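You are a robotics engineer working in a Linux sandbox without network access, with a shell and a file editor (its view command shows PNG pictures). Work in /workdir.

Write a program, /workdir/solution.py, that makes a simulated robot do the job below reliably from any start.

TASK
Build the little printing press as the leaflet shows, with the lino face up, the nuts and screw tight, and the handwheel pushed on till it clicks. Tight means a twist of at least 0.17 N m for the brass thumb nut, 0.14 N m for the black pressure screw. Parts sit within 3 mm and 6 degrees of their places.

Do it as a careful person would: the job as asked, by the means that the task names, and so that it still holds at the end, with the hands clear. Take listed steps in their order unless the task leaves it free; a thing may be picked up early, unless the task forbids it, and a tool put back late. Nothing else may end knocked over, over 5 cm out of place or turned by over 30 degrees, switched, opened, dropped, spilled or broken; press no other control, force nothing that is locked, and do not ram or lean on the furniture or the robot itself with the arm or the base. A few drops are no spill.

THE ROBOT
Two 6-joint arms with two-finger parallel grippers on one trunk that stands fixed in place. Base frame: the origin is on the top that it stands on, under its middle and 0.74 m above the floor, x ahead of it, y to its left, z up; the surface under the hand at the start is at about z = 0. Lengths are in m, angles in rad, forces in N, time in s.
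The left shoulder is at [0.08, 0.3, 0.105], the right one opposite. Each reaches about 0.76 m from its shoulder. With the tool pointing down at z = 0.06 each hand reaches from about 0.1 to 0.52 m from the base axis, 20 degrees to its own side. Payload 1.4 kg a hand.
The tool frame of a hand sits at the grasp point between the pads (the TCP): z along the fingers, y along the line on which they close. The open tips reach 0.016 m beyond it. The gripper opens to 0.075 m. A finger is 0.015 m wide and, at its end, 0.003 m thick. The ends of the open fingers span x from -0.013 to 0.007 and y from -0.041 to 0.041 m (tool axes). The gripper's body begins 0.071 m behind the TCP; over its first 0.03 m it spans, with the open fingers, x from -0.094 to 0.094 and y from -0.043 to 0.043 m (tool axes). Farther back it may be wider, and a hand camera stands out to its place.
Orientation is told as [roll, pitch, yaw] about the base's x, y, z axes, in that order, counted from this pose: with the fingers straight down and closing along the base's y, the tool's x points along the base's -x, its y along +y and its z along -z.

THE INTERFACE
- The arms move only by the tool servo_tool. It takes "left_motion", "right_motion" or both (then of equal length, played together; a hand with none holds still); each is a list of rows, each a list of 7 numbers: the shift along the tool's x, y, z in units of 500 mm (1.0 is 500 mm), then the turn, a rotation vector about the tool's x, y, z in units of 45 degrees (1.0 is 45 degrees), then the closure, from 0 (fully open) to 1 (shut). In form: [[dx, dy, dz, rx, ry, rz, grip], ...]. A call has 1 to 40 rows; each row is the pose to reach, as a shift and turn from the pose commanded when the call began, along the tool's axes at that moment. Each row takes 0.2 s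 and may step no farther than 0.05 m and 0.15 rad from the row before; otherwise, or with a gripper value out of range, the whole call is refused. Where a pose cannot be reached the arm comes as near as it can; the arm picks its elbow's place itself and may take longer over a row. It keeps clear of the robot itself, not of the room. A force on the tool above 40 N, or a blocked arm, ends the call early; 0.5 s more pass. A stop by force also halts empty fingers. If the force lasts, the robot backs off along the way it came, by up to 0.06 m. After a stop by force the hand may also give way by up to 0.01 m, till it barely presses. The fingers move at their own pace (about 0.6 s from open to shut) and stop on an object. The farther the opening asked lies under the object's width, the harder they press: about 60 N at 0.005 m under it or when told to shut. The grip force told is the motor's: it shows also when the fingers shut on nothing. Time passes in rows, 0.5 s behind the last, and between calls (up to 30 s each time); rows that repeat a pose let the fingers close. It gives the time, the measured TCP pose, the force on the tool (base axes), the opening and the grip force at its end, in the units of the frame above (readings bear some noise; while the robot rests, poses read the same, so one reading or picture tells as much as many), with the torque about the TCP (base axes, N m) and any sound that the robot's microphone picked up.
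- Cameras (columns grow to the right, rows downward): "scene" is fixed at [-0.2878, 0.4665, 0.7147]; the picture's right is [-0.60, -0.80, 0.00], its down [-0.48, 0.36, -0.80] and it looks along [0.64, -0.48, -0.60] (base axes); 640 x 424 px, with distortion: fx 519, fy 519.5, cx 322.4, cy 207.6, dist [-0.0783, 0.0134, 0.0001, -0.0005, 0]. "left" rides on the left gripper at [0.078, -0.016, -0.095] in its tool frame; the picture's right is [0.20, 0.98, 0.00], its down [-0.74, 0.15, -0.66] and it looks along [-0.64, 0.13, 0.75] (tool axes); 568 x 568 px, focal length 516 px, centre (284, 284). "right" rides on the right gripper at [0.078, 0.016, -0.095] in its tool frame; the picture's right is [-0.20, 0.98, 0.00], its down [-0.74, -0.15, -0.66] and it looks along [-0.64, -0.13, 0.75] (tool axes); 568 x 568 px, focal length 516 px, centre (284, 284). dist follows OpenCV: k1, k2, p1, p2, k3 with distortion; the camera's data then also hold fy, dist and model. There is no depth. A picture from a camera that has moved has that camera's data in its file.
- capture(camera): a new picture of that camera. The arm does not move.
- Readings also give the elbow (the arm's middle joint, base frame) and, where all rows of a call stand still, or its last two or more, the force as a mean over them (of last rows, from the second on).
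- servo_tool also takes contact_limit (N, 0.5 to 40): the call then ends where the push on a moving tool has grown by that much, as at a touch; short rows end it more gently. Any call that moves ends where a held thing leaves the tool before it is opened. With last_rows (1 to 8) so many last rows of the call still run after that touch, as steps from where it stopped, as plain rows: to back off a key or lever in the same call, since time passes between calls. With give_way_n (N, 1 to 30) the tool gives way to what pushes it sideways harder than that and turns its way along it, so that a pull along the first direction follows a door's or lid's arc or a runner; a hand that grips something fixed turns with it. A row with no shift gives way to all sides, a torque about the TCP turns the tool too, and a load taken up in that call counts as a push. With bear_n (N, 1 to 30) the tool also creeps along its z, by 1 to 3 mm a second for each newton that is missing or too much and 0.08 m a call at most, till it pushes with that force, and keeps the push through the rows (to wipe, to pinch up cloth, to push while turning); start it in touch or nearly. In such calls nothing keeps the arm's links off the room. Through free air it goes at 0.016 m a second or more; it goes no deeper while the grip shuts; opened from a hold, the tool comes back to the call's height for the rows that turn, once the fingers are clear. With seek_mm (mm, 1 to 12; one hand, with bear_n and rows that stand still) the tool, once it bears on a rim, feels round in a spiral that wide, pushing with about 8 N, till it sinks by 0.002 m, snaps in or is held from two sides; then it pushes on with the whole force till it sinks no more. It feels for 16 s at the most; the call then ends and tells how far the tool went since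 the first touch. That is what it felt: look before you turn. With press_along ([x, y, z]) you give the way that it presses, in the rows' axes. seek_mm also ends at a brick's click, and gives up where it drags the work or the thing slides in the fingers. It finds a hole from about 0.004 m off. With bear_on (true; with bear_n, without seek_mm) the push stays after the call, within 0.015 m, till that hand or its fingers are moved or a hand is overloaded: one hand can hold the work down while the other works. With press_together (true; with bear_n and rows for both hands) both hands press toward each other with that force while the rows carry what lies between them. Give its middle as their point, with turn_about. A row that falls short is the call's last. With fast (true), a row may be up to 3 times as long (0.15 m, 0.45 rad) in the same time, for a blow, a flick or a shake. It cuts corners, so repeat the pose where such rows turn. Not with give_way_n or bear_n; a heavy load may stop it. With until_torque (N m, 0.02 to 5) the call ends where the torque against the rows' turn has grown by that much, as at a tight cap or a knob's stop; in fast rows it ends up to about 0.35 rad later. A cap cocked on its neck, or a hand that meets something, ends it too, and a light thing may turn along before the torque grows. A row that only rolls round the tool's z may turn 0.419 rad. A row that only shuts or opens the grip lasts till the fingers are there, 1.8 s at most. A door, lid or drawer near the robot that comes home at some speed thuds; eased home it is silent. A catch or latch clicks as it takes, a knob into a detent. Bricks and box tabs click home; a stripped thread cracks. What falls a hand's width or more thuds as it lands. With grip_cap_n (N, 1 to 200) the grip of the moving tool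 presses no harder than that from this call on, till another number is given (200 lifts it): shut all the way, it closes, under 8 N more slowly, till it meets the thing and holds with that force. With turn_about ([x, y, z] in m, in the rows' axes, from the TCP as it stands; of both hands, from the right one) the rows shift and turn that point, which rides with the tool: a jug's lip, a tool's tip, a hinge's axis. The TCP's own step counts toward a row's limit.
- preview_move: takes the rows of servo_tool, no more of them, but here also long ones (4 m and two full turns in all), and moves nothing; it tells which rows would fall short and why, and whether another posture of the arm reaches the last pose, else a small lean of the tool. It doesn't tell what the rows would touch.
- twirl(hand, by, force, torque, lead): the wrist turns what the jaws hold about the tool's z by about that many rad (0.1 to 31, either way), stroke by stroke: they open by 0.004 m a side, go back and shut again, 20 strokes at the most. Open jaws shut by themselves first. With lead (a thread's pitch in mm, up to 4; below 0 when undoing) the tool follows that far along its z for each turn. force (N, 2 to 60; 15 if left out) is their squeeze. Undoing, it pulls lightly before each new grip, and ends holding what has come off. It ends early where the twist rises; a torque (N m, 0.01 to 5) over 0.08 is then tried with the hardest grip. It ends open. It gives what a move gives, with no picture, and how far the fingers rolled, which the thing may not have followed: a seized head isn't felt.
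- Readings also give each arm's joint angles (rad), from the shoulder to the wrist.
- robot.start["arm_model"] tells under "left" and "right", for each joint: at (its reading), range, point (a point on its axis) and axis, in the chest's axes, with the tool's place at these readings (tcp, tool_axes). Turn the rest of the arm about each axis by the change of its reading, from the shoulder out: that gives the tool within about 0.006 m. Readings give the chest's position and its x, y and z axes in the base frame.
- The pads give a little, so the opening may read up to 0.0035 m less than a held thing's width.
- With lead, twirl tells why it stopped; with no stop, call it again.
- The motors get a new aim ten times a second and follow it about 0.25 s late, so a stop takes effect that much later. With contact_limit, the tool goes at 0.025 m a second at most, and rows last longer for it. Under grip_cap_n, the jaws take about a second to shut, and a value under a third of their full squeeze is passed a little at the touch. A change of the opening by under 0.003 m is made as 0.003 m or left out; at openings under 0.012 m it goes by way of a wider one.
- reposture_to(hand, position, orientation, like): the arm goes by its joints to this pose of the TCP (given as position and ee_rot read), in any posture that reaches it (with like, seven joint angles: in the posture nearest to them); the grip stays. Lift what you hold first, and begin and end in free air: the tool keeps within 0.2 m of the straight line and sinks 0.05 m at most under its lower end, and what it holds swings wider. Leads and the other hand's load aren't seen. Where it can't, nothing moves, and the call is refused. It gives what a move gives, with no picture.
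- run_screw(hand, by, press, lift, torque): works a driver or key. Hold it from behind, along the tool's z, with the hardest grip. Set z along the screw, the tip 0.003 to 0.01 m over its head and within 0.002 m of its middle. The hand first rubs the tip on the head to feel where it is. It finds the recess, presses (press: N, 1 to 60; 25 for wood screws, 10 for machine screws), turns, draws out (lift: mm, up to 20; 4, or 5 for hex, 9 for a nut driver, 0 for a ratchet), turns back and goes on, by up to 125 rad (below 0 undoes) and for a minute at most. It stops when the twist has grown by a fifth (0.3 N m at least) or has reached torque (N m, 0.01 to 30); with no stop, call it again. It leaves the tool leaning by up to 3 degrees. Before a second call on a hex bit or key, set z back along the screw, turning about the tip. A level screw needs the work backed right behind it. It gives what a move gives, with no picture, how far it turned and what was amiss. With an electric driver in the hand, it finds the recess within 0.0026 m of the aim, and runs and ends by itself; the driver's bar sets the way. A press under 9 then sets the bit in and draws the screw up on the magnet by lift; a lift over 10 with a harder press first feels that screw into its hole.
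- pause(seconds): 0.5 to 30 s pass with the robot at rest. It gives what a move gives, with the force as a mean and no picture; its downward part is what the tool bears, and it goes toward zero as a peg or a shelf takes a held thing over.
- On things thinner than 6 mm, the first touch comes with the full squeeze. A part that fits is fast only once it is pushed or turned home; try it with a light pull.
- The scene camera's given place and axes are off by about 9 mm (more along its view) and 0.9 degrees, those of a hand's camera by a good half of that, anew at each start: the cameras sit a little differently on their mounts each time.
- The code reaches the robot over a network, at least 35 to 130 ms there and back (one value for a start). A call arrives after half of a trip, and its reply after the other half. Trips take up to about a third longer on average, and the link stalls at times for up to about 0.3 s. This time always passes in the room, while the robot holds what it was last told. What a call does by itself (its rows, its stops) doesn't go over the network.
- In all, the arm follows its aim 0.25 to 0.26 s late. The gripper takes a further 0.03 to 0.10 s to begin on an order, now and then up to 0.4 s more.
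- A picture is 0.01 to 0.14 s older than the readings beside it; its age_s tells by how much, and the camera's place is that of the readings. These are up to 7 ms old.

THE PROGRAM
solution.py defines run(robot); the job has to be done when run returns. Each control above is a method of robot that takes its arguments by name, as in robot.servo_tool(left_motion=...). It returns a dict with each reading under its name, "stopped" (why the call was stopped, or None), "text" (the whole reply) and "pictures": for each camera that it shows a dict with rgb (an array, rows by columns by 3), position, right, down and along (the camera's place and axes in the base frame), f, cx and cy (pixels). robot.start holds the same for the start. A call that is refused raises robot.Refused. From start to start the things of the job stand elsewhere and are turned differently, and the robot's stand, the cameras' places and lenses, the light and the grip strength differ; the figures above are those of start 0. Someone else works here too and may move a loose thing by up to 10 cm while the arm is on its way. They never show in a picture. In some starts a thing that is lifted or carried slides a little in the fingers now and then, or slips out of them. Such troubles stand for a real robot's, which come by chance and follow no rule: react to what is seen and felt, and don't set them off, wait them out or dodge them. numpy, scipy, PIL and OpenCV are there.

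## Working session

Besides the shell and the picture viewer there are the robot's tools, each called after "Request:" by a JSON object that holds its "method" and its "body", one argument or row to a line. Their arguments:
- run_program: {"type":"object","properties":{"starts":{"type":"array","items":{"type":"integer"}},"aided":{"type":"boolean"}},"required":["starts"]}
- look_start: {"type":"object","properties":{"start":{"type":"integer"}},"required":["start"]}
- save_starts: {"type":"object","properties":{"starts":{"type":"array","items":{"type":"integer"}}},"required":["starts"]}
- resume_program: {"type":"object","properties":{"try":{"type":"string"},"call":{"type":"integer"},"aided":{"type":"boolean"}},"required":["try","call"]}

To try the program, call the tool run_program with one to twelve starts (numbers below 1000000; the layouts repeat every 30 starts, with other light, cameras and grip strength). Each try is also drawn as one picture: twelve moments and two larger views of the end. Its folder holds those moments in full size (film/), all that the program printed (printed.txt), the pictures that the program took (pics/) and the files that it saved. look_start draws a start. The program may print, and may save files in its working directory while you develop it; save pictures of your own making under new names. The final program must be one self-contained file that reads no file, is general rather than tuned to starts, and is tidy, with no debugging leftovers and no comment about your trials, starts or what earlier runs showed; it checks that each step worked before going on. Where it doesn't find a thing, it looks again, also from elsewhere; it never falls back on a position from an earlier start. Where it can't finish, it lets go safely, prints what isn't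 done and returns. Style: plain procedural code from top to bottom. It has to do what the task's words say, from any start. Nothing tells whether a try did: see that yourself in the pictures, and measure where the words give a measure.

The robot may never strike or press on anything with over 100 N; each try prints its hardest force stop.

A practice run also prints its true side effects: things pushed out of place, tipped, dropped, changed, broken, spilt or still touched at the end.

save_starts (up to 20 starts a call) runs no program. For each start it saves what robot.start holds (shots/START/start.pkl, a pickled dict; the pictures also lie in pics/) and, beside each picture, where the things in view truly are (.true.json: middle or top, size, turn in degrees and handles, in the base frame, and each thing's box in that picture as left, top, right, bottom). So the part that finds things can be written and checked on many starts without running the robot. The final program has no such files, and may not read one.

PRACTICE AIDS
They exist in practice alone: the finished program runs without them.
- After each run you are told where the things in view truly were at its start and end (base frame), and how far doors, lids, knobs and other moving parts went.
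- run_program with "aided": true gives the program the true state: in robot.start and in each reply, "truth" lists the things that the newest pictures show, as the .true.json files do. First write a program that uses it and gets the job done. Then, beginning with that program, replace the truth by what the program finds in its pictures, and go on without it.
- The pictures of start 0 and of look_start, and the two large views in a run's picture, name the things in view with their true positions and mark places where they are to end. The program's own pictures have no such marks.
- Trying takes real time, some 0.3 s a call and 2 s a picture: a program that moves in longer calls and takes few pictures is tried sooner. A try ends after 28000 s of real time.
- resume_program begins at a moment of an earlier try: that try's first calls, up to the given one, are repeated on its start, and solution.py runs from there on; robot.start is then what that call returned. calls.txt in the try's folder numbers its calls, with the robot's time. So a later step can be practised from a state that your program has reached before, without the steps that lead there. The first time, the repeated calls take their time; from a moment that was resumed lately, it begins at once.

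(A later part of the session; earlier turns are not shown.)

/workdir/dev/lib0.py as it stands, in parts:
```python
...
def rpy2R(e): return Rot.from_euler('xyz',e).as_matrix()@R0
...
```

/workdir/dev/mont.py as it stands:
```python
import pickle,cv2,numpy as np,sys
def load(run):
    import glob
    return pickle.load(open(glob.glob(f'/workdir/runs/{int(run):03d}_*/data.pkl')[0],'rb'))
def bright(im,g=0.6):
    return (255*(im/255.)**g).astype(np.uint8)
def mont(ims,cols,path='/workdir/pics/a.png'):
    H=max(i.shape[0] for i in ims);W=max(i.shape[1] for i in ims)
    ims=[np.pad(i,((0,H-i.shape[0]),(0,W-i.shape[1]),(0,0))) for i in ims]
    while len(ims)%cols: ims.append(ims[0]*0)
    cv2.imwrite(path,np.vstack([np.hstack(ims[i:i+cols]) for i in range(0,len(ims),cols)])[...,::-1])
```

```bash
cd /workdir/dev; cat > vis0.py <<'E'
import numpy as np, cv2
from scipy.spatial import ConvexHull
from scipy.spatial.transform import Rotation as Rot
from lib0 import *
def T(R=np.eye(3),p=(0,0,0)):
    M=np.eye(4);M[:3,:3]=R;M[:3,3]=p;return M
def inv(M): return T(M[:3,:3].T,-M[:3,:3].T@M[:3,3])
def ap(M,P): return P@M[:3,:3].T+M[:3,3]
def box(x0,x1,y0,y1,z0,z1): return np.array([[x,y,z] for x in(x0,x1) for y in(y0,y1) for z in(z0,z1)],float)
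def cyl(r,z0,z1,x=0,y=0,n=32,r1=None):
    a=np.arange(n)*2*np.pi/n
    return np.vstack([np.c_[x+rr*np.cos(a),y+rr*np.sin(a),np.full(n,z)] for rr,z in((r,z0),(r if r1 is None else r1,z1))])
def topo(V):
    H=ConvexHull(V); eq=H.equations
    E=[]
    for i,(s,nb) in enumerate(zip(H.simplices,H.neighbors)):
        for k in range(3):
            j=nb[k]
            if j>i and eq[i,:3]@eq[j,:3]<0.99999: E.append((*np.delete(s,k),i,j))
    return np.array(E),eq
class Model:
    """solids: list of (vertices mm); lines: extra polylines (P,normal) mm"""
    def __init__(s,solids,rings=(),step=2.0):
        s.V=[v/1000 for v in solids]
        PL=[];s.first=[];S=[];s.idx=[];off=0
        for k,V in enumerate(s.V):
            E,eq=topo(V); u=np.unique(eq.round(7),axis=0)
            s.first.append(sum(map(len,PL)));PL.append(u)
            for a,b,i,j in E:
                L=np.linalg.norm(V[b]-V[a]); n=max(1,int(round(L*1000/step)))
                for t in (np.arange(n)+0.5)/n:
                    S.append(np.r_[V[a]+(V[b]-V[a])*t,(V[b]-V[a])/L,eq[i,:3],eq[j,:3],k,L/n]);s.idx.append((a+off,b+off,t))
            off+=len(V)
        s.PL=np.vstack(PL); S=np.array(S); s.idx=np.array(s.idx)
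        P,n1,n2=S[:,:3],S[:,6:9],S[:,9:12]; e=2e-4
        ins=lambda Q:(np.maximum.reduceat(Q@s.PL[:,:3].T+s.PL[:,3],s.first,axis=1)<0).any(1)
        d=n1-n2;d/=np.linalg.norm(d,axis=1)[:,None]; m=n1+n2;m/=np.linalg.norm(m,axis=1)[:,None]
        sharp=(n1*n2).sum(1)<0.9
        a,b,c=ins(P+e*d),ins(P-e*d),ins(P+e*m)
        keep=~np.where(sharp,(a^b)|(a&b&c)|(c&a)|(c&b),c)
        s.concave=sharp&c&(a^b)
        keep|=s.concave
        s.S=S[keep];s.idx=s.idx[keep];s.sharp=sharp[keep]
        s.nring=0
        for (cx,cy,cz),r,n in rings:
            n=np.array(n,float);u=np.cross(n,[0.3,0.5,0.8]);u/=np.linalg.norm(u);v=np.cross(n,u);N=max(12,int(6.28*r/step))
            for a in np.arange(N)*2*np.pi/N:
                s.S=np.vstack([s.S,np.r_[(np.array([cx,cy,cz])+r*(np.cos(a)*u+np.sin(a)*v))/1000,-np.sin(a)*u+np.cos(a)*v,n,n,-1,6.28*r/N/1000]]);s.sharp=np.r_[s.sharp,True];s.nring+=1
    def points(s,solids,rings=()):
        V=np.vstack(solids)/1000;a,b,t=s.idx[:,0].astype(int),s.idx[:,1].astype(int),s.idx[:,2:3]
        P=[V[a]*(1-t)+V[b]*t]
        return np.vstack(P+[s.S[len(s.idx):,:3]])
    def blocks(s,eye,P,margin=7e-4):
        D=P-eye;L=np.linalg.norm(D,axis=1,keepdims=True);D=D/L
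        num=-(s.PL[:,:3]@eye+s.PL[:,3]+5e-5);den=D@s.PL[:,:3].T
        t=num/np.where(np.abs(den)<1e-9,1e-9,den)
        t0=np.maximum.reduceat(np.where(den<0,t,0),s.first,axis=1);t1=np.minimum.reduceat(np.where(den>=0,t,9),s.first,axis=1)
        return ((t0<t1)&(t0<L-margin)).any(1)
    def visible(s,eye):
        D=eye-s.S[:,:3];f1=(D*s.S[:,6:9]).sum(1)>0;f2=(D*s.S[:,9:12]).sum(1)>0
        i=np.nonzero((f1^f2)|(f1&f2&s.sharp))[0]
        return i[~s.blocks(eye,s.S[i,:3])]
def camT(pic): 
    R=np.array([pic['right'],pic['down'],pic['along']]).T
    return T(Rot.from_matrix(R).as_matrix(),pic['position'])
def proj(pic,Pc): return Pc[...,:2]/Pc[...,2:3]*pic['f']+[pic['cx']-0.5,pic['cy']-0.5]
def feat(pic):
    if 'feat' not in pic:
        im=cv2.GaussianBlur(pic['rgb'].astype(np.float32),(0,0),0.7)
        pic['feat']=np.sqrt(im+4)*16
    return pic['feat']
def profiles(pic,uv,nrm,R):
    s=np.arange(-R-1,R+1.01,0.5,dtype=np.float32);F=feat(pic);tg=nrm[:,::-1]*[1,-1];acc=0
    for k in(-1.5,0,1.5):
        g=(uv+k*tg)[:,None,:]+s[None,:,None]*nrm[:,None,:]
        acc=acc+cv2.remap(F,g[...,0].astype(np.float32),g[...,1].astype(np.float32),cv2.INTER_LINEAR,borderMode=cv2.BORDER_REPLICATE)
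    d=(acc[:,3:-1]-acc[:,1:-3])/3
    return s[2:-2],np.linalg.norm(d,axis=2)
def match(pic,uv,nrm,sig):
    s,g=profiles(pic,uv,nrm,int(max(3,2.5*sig)))
    pk=np.zeros_like(g);pk[:,1:-1]=(g[:,1:-1]>g[:,:-2])&(g[:,1:-1]>=g[:,2:])
    sc=pk*g**2/(g**2+6**2)*np.exp(-0.5*(s/sig)**2)*(g>2)
    j=np.clip(sc.argmax(1),1,len(s)-2);r=np.arange(len(g))
    a,b,c=g[r,j-1],g[r,j],g[r,j+1]
    return s[j]+0.5*np.clip(0.5*(a-c)/np.minimum(a-2*b+c,-1e-6),-1,1),sc[r,j]
def samples(pic,M,C,others=()):
    """C: model->camera"""
    i=M.visible(inv(C)[:3,3]);P=ap(C,M.S[i,:3]);uv=proj(pic,P)
    t=proj(pic,P+1e-4*M.S[i,3:6]@C[:3,:3].T)-uv;t/=np.linalg.norm(t,axis=1)[:,None]+1e-12
    ok=(uv>4).all(1)&(uv<563).all(1)&(P[:,2]>0.02)
    for Mo,Co in others: ok&=~Mo.blocks(inv(Co)[:3,3],ap(inv(Co),P))
    if 'mask' in pic: ok&=~pic['mask'][uv[:,1].clip(0,567).astype(int),uv[:,0].clip(0,567).astype(int)]
    return i[ok],P[ok],uv[ok],t[ok,::-1]*[1,-1]
def fit(pic,M,C,sigs=(8,8,5,5,3,3,2,1.5,1,1),others=()):
    for sig in sigs:
        i,P,uv,n=samples(pic,M,C,others);d,w=match(pic,uv,n,sig)
        g=np.c_[n,-(n*P[:,:2]).sum(1)/P[:,2]]*pic['f']/P[:,2:3];c=P.mean(0)
        Jm=np.c_[g,np.cross(P-c,g)];x=np.zeros(6)
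        for _ in range(4):
            ww=w/(1+((d-Jm@x)/(0.4*sig))**2)
            x=np.linalg.solve((Jm.T*ww)@Jm+np.diag([1e4]*3+[30]*3),(Jm.T*ww)@d)
        R=Rot.from_rotvec(x[3:]).as_matrix();C=T(R,c+x[:3]-R@c)@C
    return C,w.mean(),np.sqrt((w*d*d).sum()/w.sum())
def overlay(pic,items,scale=2,crop=None,gam=0.6,flip=True,pad=12):
    im=(255*(pic['rgb']/255.)**gam).astype(np.uint8)
    U=[samples(pic,M,C,[o for o in items if o[1] is not C])[2] for M,C in items]
    if crop is None:
        u=np.vstack(U);crop=[int(max(0,u[:,0].min()-pad)),int(max(0,u[:,1].min()-pad)),int(min(568,u[:,0].max()+pad)),int(min(568,u[:,1].max()+pad))]
    im=cv2.resize(im[crop[1]:crop[3],crop[0]:crop[2]],None,fx=scale,fy=scale,interpolation=cv2.INTER_CUBIC)
    for k,uv in enumerate(U):
        for u in uv: cv2.circle(im,tuple((((u-crop[:2]+0.5)*scale-0.5)*16).astype(int)),14,[(255,0,255),(0,255,255),(255,255,0),(0,0,255)][k%4],-1,cv2.LINE_AA,4)
    return np.ascontiguousarray(im[::-1,::-1]) if flip else im
def dimfit(build,par,free,views,iters=6,sigs=(3,2,2,1.5,1,1),step=2.0):
    """views: list of [pic,C]; refines par[free] and the poses"""
    for sig in sigs:
        M=Model(*build(par),step=step);P0=M.points(*build(par));dP=[]
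        for k in free:
            q=dict(par);q[k]+=0.1;dP.append((M.points(*build(q))-P0)/0.1)
        Js=[];ds=[];ws=[];cs=[];nv=len(views)
        for vi,(pic,C) in enumerate(views):
            i,P,uv,n=samples(pic,M,C);d,w=match(pic,uv,n,sig)
            g=np.c_[n,-(n*P[:,:2]).sum(1)/P[:,2]]*pic['f']/P[:,2:3];c=P.mean(0);cs.append(c)
            Jm=np.zeros((len(i),6*nv+len(free)));Jm[:,6*vi:6*vi+6]=np.c_[g,np.cross(P-c,g)]
            for k,D in enumerate(dP): Jm[:,6*nv+k]=(g*(D[i]@C[:3,:3].T)).sum(1)
            Js.append(Jm);ds.append(d);ws.append(w)
        Jm,d,w=np.vstack(Js),np.concatenate(ds),np.concatenate(ws);x=np.zeros(Jm.shape[1])
        for _ in range(4):
            ww=w/(1+((d-Jm@x)/(0.4*sig))**2);H=(Jm.T*ww)@Jm+np.diag(([1e4]*3+[30]*3)*nv+[1.0]*len(free))
            x=np.linalg.solve(H,(Jm.T*ww)@d)
        for vi,v in enumerate(views):
            R=Rot.from_rotvec(x[6*vi+3:6*vi+6]).as_matrix();v[1]=T(R,cs[vi]+x[6*vi:6*vi+3]-R@cs[vi])@v[1]
        for k,dx in zip(free,x[6*nv:]): par[k]+=dx
    sd=np.sqrt(np.diag(np.linalg.inv(H)))[6*nv:]
    print('score %.2f rms %.2f'%(w.mean(),np.sqrt((w*d*d).sum()/w.sum())),' '.join('%s=%.2f(%.2f)'%(k,par[k],s) for k,s in zip(free,sd)))
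    return M
E
cat > ba.py <<'E'
from vis0 import *
from mont import *
from scipy.optimize import least_squares
S=load(7)['shots'][:6]
# label: (tile, X, Y in montage)
L={
'b--':[(0,524,375),(3,65,1073),(4,642,887)],
'b++':[(0,83,515)],
'b+-':[(1,1041,302),(3,470,990),(5,1699,975)],
'b-+':[(1,621,484),(3,60,843)],
'st-+':[(0,270,285),(1,698,132),(3,228,617),(4,1021,616)],
'st+-':[(0,255,129),(1,968,147),(2,1526,131),(3,398,762),(4,1017,831),(5,1624,829)],
'p++oo':[(0,146,341),(1,776,121),(5,1361,762)],
'p++io':[(0,188,348),(1,755,141),(5,1327,792)],
'p++ii':[(0,204,318),(1,778,150),(5,1358,807)],
'p++oi':[(0,164,311),(1,799,129),(5,1391,778)],
'p--oo':[(1,920,282),(3,252,844),(5,1547,1045)],
'p--io':[(1,941,257),(3,298,838),(5,1586,1002)],
'p--ii':[(1,914,249),(3,289,812),(5,1544,984)],
'p--oi':[(1,890,271),(3,244,816),(5,1503,1025)],
'foot--oo':[(1,896,515),(3,181,1031),(4,743,935)],
'foot--io':[(3,259,1020),(4,811,975)],
'foot+-oo':[(3,378,996),(4,920,1065)],
'foot+-io':[(3,310,1008),(4,854,1020)],
'r--o':[(1,772,537),(3,66,945),(4,708,790),(0,503,457)],
'r+-o':[(2,1499,214),(3,465,892),(4,1069,1049)],
'g-+':[(1,756,300),(3,221,788),(5,1335,1001)],
}
known={'b--':(-85,-56),'b++':(85,56),'b+-':(85,-56),'b-+':(-85,56)}
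F=np.array([0.33,-0.08,0.006])
names=list(L)
def uvs(t,X,Y): return np.array([499-((X-616*(t%3)+.5)/1.4-.5),399-((Y-560*(t//3)+.5)/1.4-.5)])
C0=[inv(camT(s['pic']))@T(p=F) for s in S]
def cams(x): return [T(Rot.from_rotvec(x[6*i:6*i+3]).as_matrix(),x[6*i+3:6*i+6])@C0[i] for i in range(6)]
def res(x):
    C=cams(x);P=x[36:].reshape(-1,3);r=[]
    for n,p in zip(names,P):
        for t,X,Y in L[n]: r+=list(proj(S[t]['pic'],ap(C[t],p/1000))-uvs(t,X,Y))
        if n in known: r+=list(5*(p[:2]-known[n]))+[5*(p[2]-P[0][2])]
        if n[:2]=='st': r+=[5*(p[2]-146)]
    return np.r_[r,x[:36]*10]
x=np.r_[np.zeros(36),np.tile([0,0,60.],len(names))]
o=least_squares(res,x,loss='soft_l1');print(np.abs(o.fun).mean(),np.abs(o.fun).max())
for n,p in zip(names,o.x[36:].reshape(-1,3)): print(n,p.round(1))
print((o.x[:36].reshape(6,6)*[57,57,57,1000,1000,1000]).round(1))
pickle.dump(cams(o.x),open('ba.pkl','wb'))
E
python3 ba.py
```

```text
37.78668791344116 429.0289709442371
b-- [-0.3 -0.2 59.9]
b++ [ 0.2  0.2 60. ]
b+- [ 0.3 -0.2 59.8]
b-+ [-0.3  0.2 59.9]
st-+ [-0.1  0.2 60.3]
st+- [ 0.1 -0.1 60.2]
p++oo [ 0.1  0.2 60.2]
p++io [ 0.1  0.2 60.2]
p++ii [ 0.1  0.2 60.2]
p++oi [ 0.1  0.2 60.2]
p--oo [-0.  -0.1 60.1]
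p--io [-0.  -0.1 60.1]
p--ii [-0.  -0.1 60.1]
p--oi [-0.1 -0.1 60.1]
foot--oo [-0.1 -0.1 59.8]
foot--io [-0.1 -0.2 59.9]
foot+-oo [ 0.1 -0.1 59.9]
foot+-io [ 0.  -0.2 59.9]
r--o [-0.3 -0.  59.9]
r+-o [ 0.2 -0.1 59.9]
g-+ [-0.   0.2 60. ]
[[ 3.000e-01  3.000e-01  7.000e-01  2.460e+01  1.980e+01 -7.120e+01]
 [ 2.400e+00  2.300e+00 -3.000e-01 -1.070e+01  8.520e+01 -2.883e+02]
 [-7.000e-01  2.000e-01  2.000e-01  9.200e+00  5.580e+01 -6.700e+00]
 [ 2.200e+00 -4.400e+00 -1.900e+00  2.430e+01  8.520e+01 -2.871e+02]
 [ 4.000e-01  4.000e-01  3.000e-01  8.700e+00  2.240e+01 -1.073e+02]
 [-2.700e+00  2.000e+00  6.000e-01 -5.400e+00  8.750e+01 -2.212e+02]]
```

```bash
cd /workdir/dev; sed -i "s/^o=least_squares(res,x,loss='soft_l1')/x=least_squares(res,x,method='lm',x_scale='jac').x;o=least_squares(res,x,loss='soft_l1',x_scale='jac')/" ba.py; python3 ba.py
```

```text
0.7992932593841655 18.283708189530046
b-- [-85.  -56.   12.4]
b++ [85.  56.  12.4]
b+- [ 85.  -56.   12.3]
b-+ [-85.   56.   12.4]
st-+ [-12.5  44.  146. ]
st+- [ 24.1 -42.8 146. ]
p++oo [ 31.9  50.1 120.7]
p++io [ 16.8  50.  120.4]
p++ii [ 16.4  37.3 120.9]
p++oi [ 31.1  37.2 121.1]
p--oo [-19.6 -47.  122.3]
p--io [ -7.4 -49.5 123.9]
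p--ii [ -7.8 -39.2 123.3]
p--oi [-21.  -36.9 123.7]
foot--oo [-40.3 -46.1   6.6]
foot--io [ -7.9 -44.9   7.7]
foot+-oo [ 47.1 -45.3   2.3]
foot+-io [ 15.7 -45.2   1.5]
r--o [-80.3  -6.1  19.7]
r+-o [ 87.2 -25.9  43. ]
g-+ [-12.1  36.   60.1]
[[  1.7   1.5   2.  -14.1  -2.8   5.7]
 [ -2.9   1.2   2.7  21.7  -4.8   3.2]
 [ -1.3   3.7   1.2   8.5 -12.1  10.2]
 [ -5.1  -2.3   0.2  26.3  -4.3   6.1]
 [ -3.   -3.2  -2.5  14.8   6.    8.4]
 [ -3.2   0.4   3.3  22.5  -6.9   1.2]]
```

```bash
cd /workdir/dev; cat > models0.py <<'E'
from vis0 import *
FP=dict(bx=85,by=56,bz=10,xi=12,xt=26,xf=44,yi=37,yo=49,zt=122,sx=18.5,sy=43,sr=3,sz=146,
  ry0=14,ry1=22,rx0=17,rx1=85,rz0=41,rz1=46,lx0=22,lx1=30,lx2=70,lx3=78,gy=30,gx0=15,gx1=24,gz0=46,gz1=62,fz=20)
def frame(p):
    g=type('o',(),p);S=[box(-g.bx,g.bx,-g.by,g.by,0,g.bz)]
    for a in(1,-1):
        S.append(cyl(g.sr,g.zt,g.sz,-a*g.sx,a*g.sy,16))
        S.append(box(-g.xi,g.xi,g.yi,g.yo,g.bz,g.fz)*[1,a,1])
        for b in(1,-1):
            m=[a,b,1]
            S.append(np.array([[x,y,z] for x,z in((g.xi,g.bz),(g.xf,g.bz),(g.xt,g.zt),(g.xi,g.zt)) for y in(g.yi,g.yo)])*m)
            S+=[box(g.rx0,g.rx1,g.ry0,g.ry1,g.rz0,g.rz1)*m,box(g.lx0,g.lx1,g.ry0,g.ry1,g.bz,g.rz0)*m,box(g.lx2,g.lx3,g.ry0,g.ry1,g.bz,g.rz0)*m,box(g.gx0,g.gx1,g.gy,g.yi,g.gz0,g.gz1)*m]
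    return S,()
E
cat > f1.py <<'E'
from models0 import *
from mont import *
S=load(7)['shots'][:6];C=pickle.load(open('ba.pkl','rb'));M=Model(*frame(FP))
V=[]
for s,c in zip(S,C):
    c,sc,rms=fit(s['pic'],M,c@T(p=[0.004,0,0]),(12,12,8,8,8,5,5,5,3,3,2));print(sc,rms);V.append([s['pic'],c])
pickle.dump([v[1] for v in V],open('ba2.pkl','wb'))
mont([overlay(p,[(M,c)],1.6) for p,c in V],3)
E
python3 f1.py
```

```text
0.6368296 1.3057815
0.62587994 1.1877922
0.51222265 1.2891684
0.65495867 1.2671958
0.6413646 1.2765349
0.59792435 1.2627597
```

View /workdir/pics/a.png

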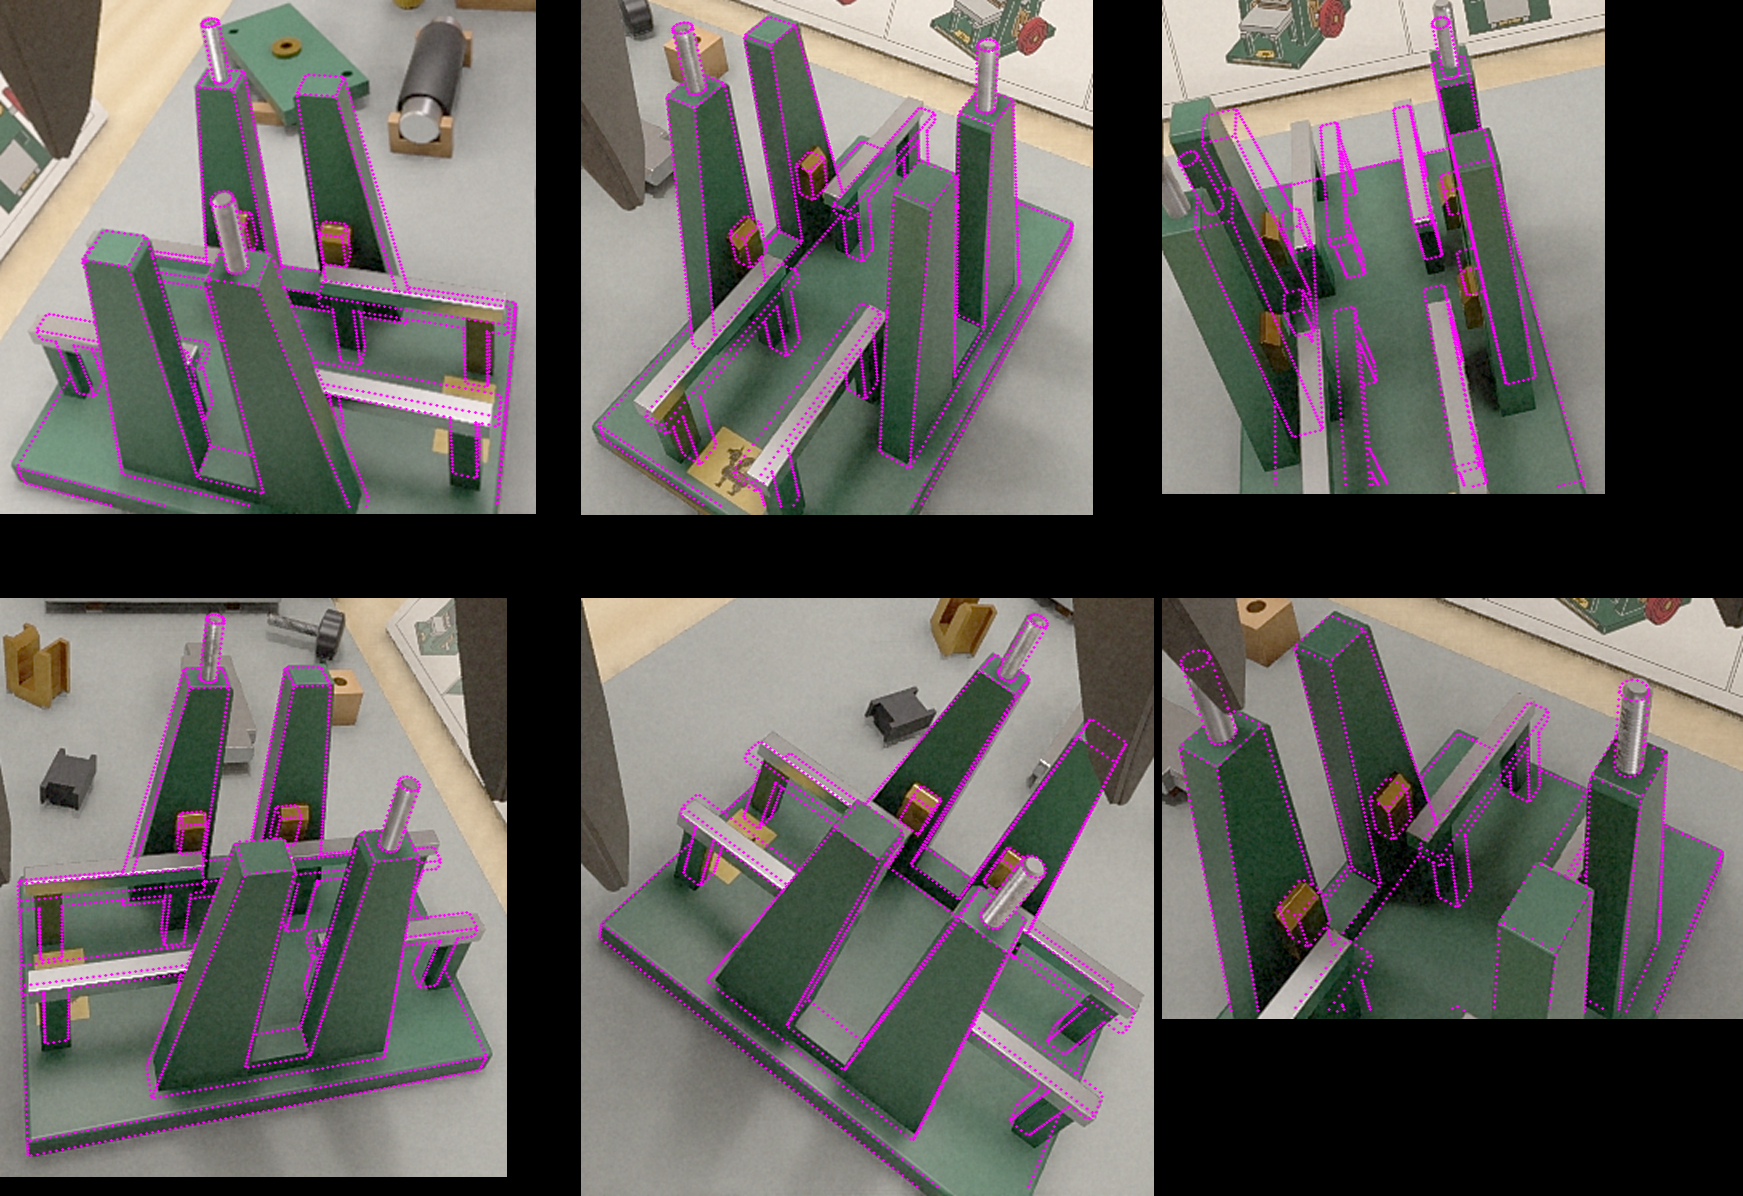

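```bash
cd /workdir/dev; cat > f2.py <<'E'
from models0 import *
from mont import *
S=load(7)['shots'][:6];C=pickle.load(open('ba2.pkl','rb'))
V=[[S[i]['pic'],C[i]] for i in(0,1,3,4,5)]
p=dict(FP);p.update(rz0=44,rz1=49,ry0=15,ry1=23)
free=[k for k in p if k not in('bx','by')]
for it in range(2): M=dimfit(frame,p,free,V,sigs=(6,6,5,4,4,3,3,2,2,1.5,1.5,1) if it==0 else (3,2,2,1.5,1.5,1,1))
c=pickle.load(open('ba.pkl','rb'))[2]
best=max((fit(S[2]['pic'],M,c@T(p=np.random.randn(3)*0.006),(12,8,8,5,5,3,3,2,1.5,1)) for _ in range(12)),key=lambda r:r[1]);print(best[1:])
V.insert(2,[S[2]['pic'],best[0]])
M=dimfit(frame,p,free,V)
pickle.dump((p,[v[1] for v in V]),open('ba3.pkl','wb'))
mont([overlay(*(lambda v:(v[0],[(M,v[1])]))(V[i]),2.6) for i in(3,5)],2)
E
python3 f2.py
```

```text
score 0.69 rms 0.50 bz=11.37(0.14) xi=10.65(0.02) xt=26.19(0.04) xf=42.00(0.05) yi=35.56(0.04) yo=47.38(0.04) zt=121.54(0.18) sx=18.68(0.05) sy=41.44(0.07) sr=3.00(0.03) sz=145.00(0.21) ry0=17.02(0.05) ry1=23.41(0.04) rx0=16.76(0.15) rx1=84.33(0.14) rz0=44.57(0.15) rz1=44.64(0.15) lx0=21.48(0.10) lx1=29.59(0.11) lx2=69.47(0.07) lx3=79.03(0.07) gy=29.14(0.11) gx0=15.10(0.08) gx1=26.05(0.11) gz0=46.34(0.27) gz1=59.25(0.19) fz=20.96(0.18)
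score 0.69 rms 0.49 bz=11.37(0.14) xi=10.65(0.02) xt=26.19(0.04) xf=42.01(0.05) yi=35.58(0.04) yo=47.38(0.04) zt=121.52(0.18) sx=18.69(0.05) sy=41.44(0.07) sr=3.00(0.03) sz=144.95(0.21) ry0=16.92(0.05) ry1=23.42(0.04) rx0=16.81(0.15) rx1=84.34(0.14) rz0=44.63(0.15) rz1=44.68(0.14) lx0=21.64(0.10) lx1=28.82(0.10) lx2=69.48(0.07) lx3=79.08(0.08) gy=29.13(0.11) gx0=15.11(0.08) gx1=26.05(0.10) gz0=46.38(0.27) gz1=59.21(0.19) fz=20.92(0.18)
(np.float32(0.5153128), np.float32(0.667194))
score 0.67 rms 0.51 bz=11.36(0.14) xi=10.65(0.02) xt=26.20(0.04) xf=42.00(0.05) yi=35.59(0.03) yo=47.37(0.04) zt=121.54(0.17) sx=18.67(0.05) sy=41.49(0.06) sr=2.99(0.03) sz=145.01(0.20) ry0=17.34(0.05) ry1=23.42(0.04) rx0=16.35(0.14) rx1=84.37(0.13) rz0=44.46(0.15) rz1=44.56(0.15) lx0=21.35(0.09) lx1=28.27(0.10) lx2=69.49(0.07) lx3=79.05(0.07) gy=29.41(0.08) gx0=15.10(0.08) gx1=26.14(0.10) gz0=46.00(0.24) gz1=59.12(0.18) fz=21.02(0.18)
```

View /workdir/pics/a.png

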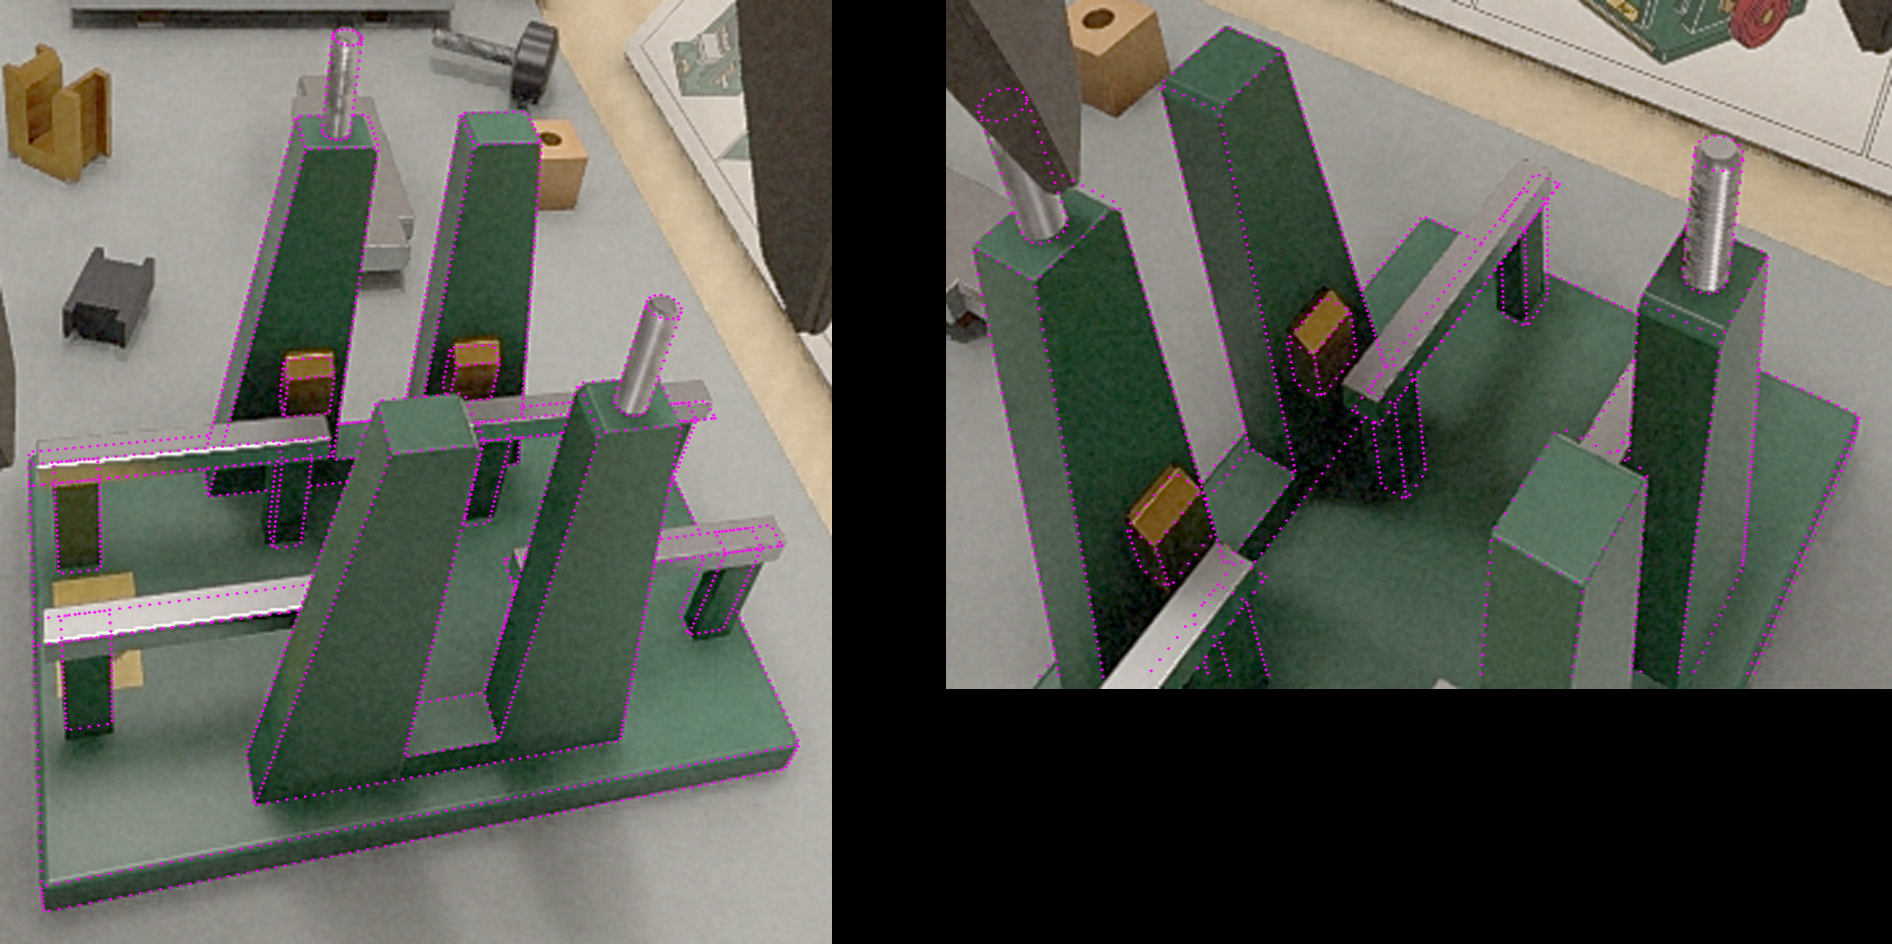

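```bash
cd /workdir/dev; python3 -c "
from mont import *
from lib0 import *
import glob
np.set_printoptions(linewidth=200,suppress=True)
d=pickle.load(open('../runs/008_start6/data.pkl','rb'))
for l in d['log'][8:36]:
    p,R=l['cmd'];r=l['r'];print(((np.array(r['left_position'])-p)*1000).round(1),(Rot.from_matrix(rpy2R(r['left_ee_rot'])@R.T).as_rotvec()*1000).round(0),[x for x in r['text'].split('\n') if 'allow' in x])
"
```

```text
[ 2.3 -0.4  4.3] [-12. -22.  -2.] ["left joints allow a turn about the tool's z of: [2.094, -2.094]"]
[ 2.7 -0.5  4.8] [-10. -22.  -2.] ["left joints allow a turn about the tool's z of: [2.094, -2.094]"]
[3.2 0.3 5. ] [-13. -22.  -4.] ["left joints allow a turn about the tool's z of: [2.094, -2.094]"]
[2.5 0.2 3.1] [-13. -15.   2.] ["left joints allow a turn about the tool's z of: [2.094, -2.094]"]
[2.5 0.2 3.1] [-12. -15.  -1.] ["left joints allow a turn about the tool's z of: [2.094, -2.094]"]
[-0.5  0.5  0.4] [-4.  2.  3.] ["left joints allow a turn about the tool's z of: [2.094, -2.094]"]
[-2.9  0.1 -2.4] [ 5. 16.  4.] ["left joints allow a turn about the tool's z of: [2.094, -2.094]"]
[-3.   0.2 -3.2] [ 9. 22. -0.] ["left joints allow a turn about the tool's z of: [2.094, -2.094]"]
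[-3.5  1.1 -5.1] [13. 29.  3.] ["left joints allow a turn about the tool's z of: [2.094, -2.094]"]
[-3.8  0.8 -4.9] [ 8. 27. -2.] ["left joints allow a turn about the tool's z of: [2.094, -2.094]"]
[-3.   0.7 -4. ] [ 9. 16.  3.] ["left joints allow a turn about the tool's z of: [2.094, -2.094]"]
[-3.3  0.6 -4.4] [12. 22.  6.] ["left joints allow a turn about the tool's z of: [2.094, -2.094]"]
[-2.3  0.3 -4.9] [ 7. 25.  3.] ["left joints allow a turn about the tool's z of: [2.094, -2.094]"]
[-2.8 -0.  -4.7] [ 9. 21. -1.] ["left joints allow a turn about the tool's z of: [2.094, -2.094]"]
[-3.3  0.1 -6.2] [ 9. 28.  3.] ["left joints allow a turn about the tool's z of: [2.094, -2.094]"]
[-2.8  0.1 -6.2] [10. 26.  0.] ["left joints allow a turn about the tool's z of: [2.094, -2.094]"]
[-3.2  0.2 -5.7] [ 5. 30.  5.] ["left joints allow a turn about the tool's z of: [2.094, -2.094]"]
[-3.2  0.6 -6.2] [ 6. 27. -2.] ["left joints allow a turn about the tool's z of: [2.094, -2.094]"]
[-2.8  0.6 -4.9] [ 6. 21.  6.] ["left joints allow a turn about the tool's z of: [2.094, -2.269]"]
[-2.8  0.3 -6.2] [14. 27.  3.] ["left joints allow a turn about the tool's z of: [2.094, -2.269]"]
[-2.3 -0.3 -6.2] [ 9. 25.  1.] ["left joints allow a turn about the tool's z of: [2.094, -2.269]"]
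[-2.5 -0.7 -5.7] [ 7. 23.  4.] ["left joints allow a turn about the tool's z of: [2.094, -2.269]"]
[-1.9 -0.4 -5. ] [ 9. 24.  5.] ["left joints allow a turn about the tool's z of: [2.094, -2.269]"]
[-2.8 -0.3 -6.8] [ 9. 29.  1.] ["left joints allow a turn about the tool's z of: [2.094, -2.269]"]
[-2.9  0.4 -6.8] [ 7. 29.  3.] ["left joints allow a turn about the tool's z of: [2.094, -2.269]"]
[-2.2 -0.6 -6.7] [ 9. 29.  1.] ["left joints allow a turn about the tool's z of: [2.094, -2.269]"]
[-2.2 -0.9 -5.7] [ 7. 20.  6.] ["left joints allow a turn about the tool's z of: [1.92, -2.269]"]
[-2.1 -0.5 -5.6] [ 7. 20.  8.] ["left joints allow a turn about the tool's z of: [1.92, -2.269]"]
```

```bash
cd /workdir/dev; cat > lay.py <<'E'
import json,numpy as np,cv2
def layout(s):
    T={}
    for c in ['scene','left','right']:
        for t in json.load(open(f'/workdir/shots/{s%30}/pics/000_{c}.true.json'))['things']:
            T[(t['name'],tuple(t['centre']))]=t
    N={t['name']:t for t in T.values()}
    F=np.array(N['steel yoke']['centre'])-[0.02,0.165,0]
    return F,list(T.values())
if __name__=='__main__':
    ims=[]
    for s in range(30):
        F,T=layout(s)
        im=np.full((230,470,3),255,np.uint8)
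        px=lambda p:(int(235-p[1]*400),int(222-p[0]*400))
        def rect(c,sx,sy,yaw,col,th=1):
            a=np.radians(yaw);R=np.array([[np.cos(a),-np.sin(a)],[np.sin(a),np.cos(a)]])
            P=[px(np.array(c[:2])+R@[i*sx/2,j*sy/2]) for i,j in((1,1),(1,-1),(-1,-1),(-1,1))]
            cv2.fillPoly(im,[np.array(P)],col) if th<0 else cv2.polylines(im,[np.array(P)],True,col,1)
        rect(F-[0.02,0,0],0.3,0.76,0,(200,200,200));rect(F,0.17,0.112,0,(0,100,0))
        for y in(0.3,-0.3): cv2.circle(im,px((0.06,y)),16,(0,0,0),1)
        cv2.circle(im,px((0.04,0)),16,(0,0,0),1)
        col={'bronze':(230,130,0),'black':(0,0,0),'lino':(150,0,150),'green':(0,150,0),'brass':(200,200,0),'red':(255,0,0),'steel':(130,130,130)}
        for t in T:
            n=t['name'];k=n.split()[0]
            if n=='press bed':k='steel'
            if k not in col: continue
            sx,sy,sz=t['size']
            if t['tilt']>60: sy=sz
            rect(t['centre'],sx,sy,t['yaw']+(90 if 'roller' in n and 0 else 0),(0,0,255) if 'screw' in n else col[k],-1)
            if t['tilt'] not in(0,90) or (t['tilt']==90 and k in('bronze','brass')): cv2.putText(im,str(t['tilt']),tuple(np.array(px(t['centre']))+[8,0]),0,0.4,(255,0,0))
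            if k in('bronze','lino'):
                r=np.hypot(t['centre'][0]-0.06,t['centre'][1]-0.3)
                if r<0.13 or np.hypot(t['centre'][0]-0.04,t['centre'][1])<0.14: print(s,n,t['centre'],'r %.3f'%r,t['tilt'])
        cv2.putText(im,str(s),(2,20),0,0.7,(0,0,0),2);im[:,-1]=0;im[-1]=0
        ims.append(im)
    from mont import mont
    mont(ims,4)
E
python3 lay.py
```

```text
3 bronze fork bearing [0.141, 0.082, 0.018] r 0.233 0
4 bronze fork bearing [0.121, 0.11, 0.018] r 0.200 0
5 bronze fork bearing [0.142, 0.048, 0.018] r 0.265 0
6 bronze fork bearing [0.144, 0.274, 0.02] r 0.088 22
10 lino block [0.165, 0.023, 0.013] r 0.296 0
11 lino block [0.132, 0.026, 0.007] r 0.283 0
12 lino block [0.138, 0.243, 0.007] r 0.097 0
14 bronze fork bearing [0.17, -0.047, 0.024] r 0.364 0
14 lino block [0.131, 0.054, 0.007] r 0.256 0
17 bronze fork bearing [0.135, 0.198, 0.018] r 0.127 0
18 bronze fork bearing [0.165, 0.249, 0.018] r 0.117 0
19 lino block [0.138, 0.231, 0.007] r 0.104 0
21 bronze fork bearing [0.155, 0.253, 0.018] r 0.106 0
22 lino block [0.147, -0.006, 0.011] r 0.318 8
27 bronze fork bearing [0.087, 0.101, 0.018] r 0.201 0
28 bronze fork bearing [0.135, -0.042, 0.018] r 0.350 0
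28 lino block [0.148, 0.214, 0.011] r 0.123 8
```

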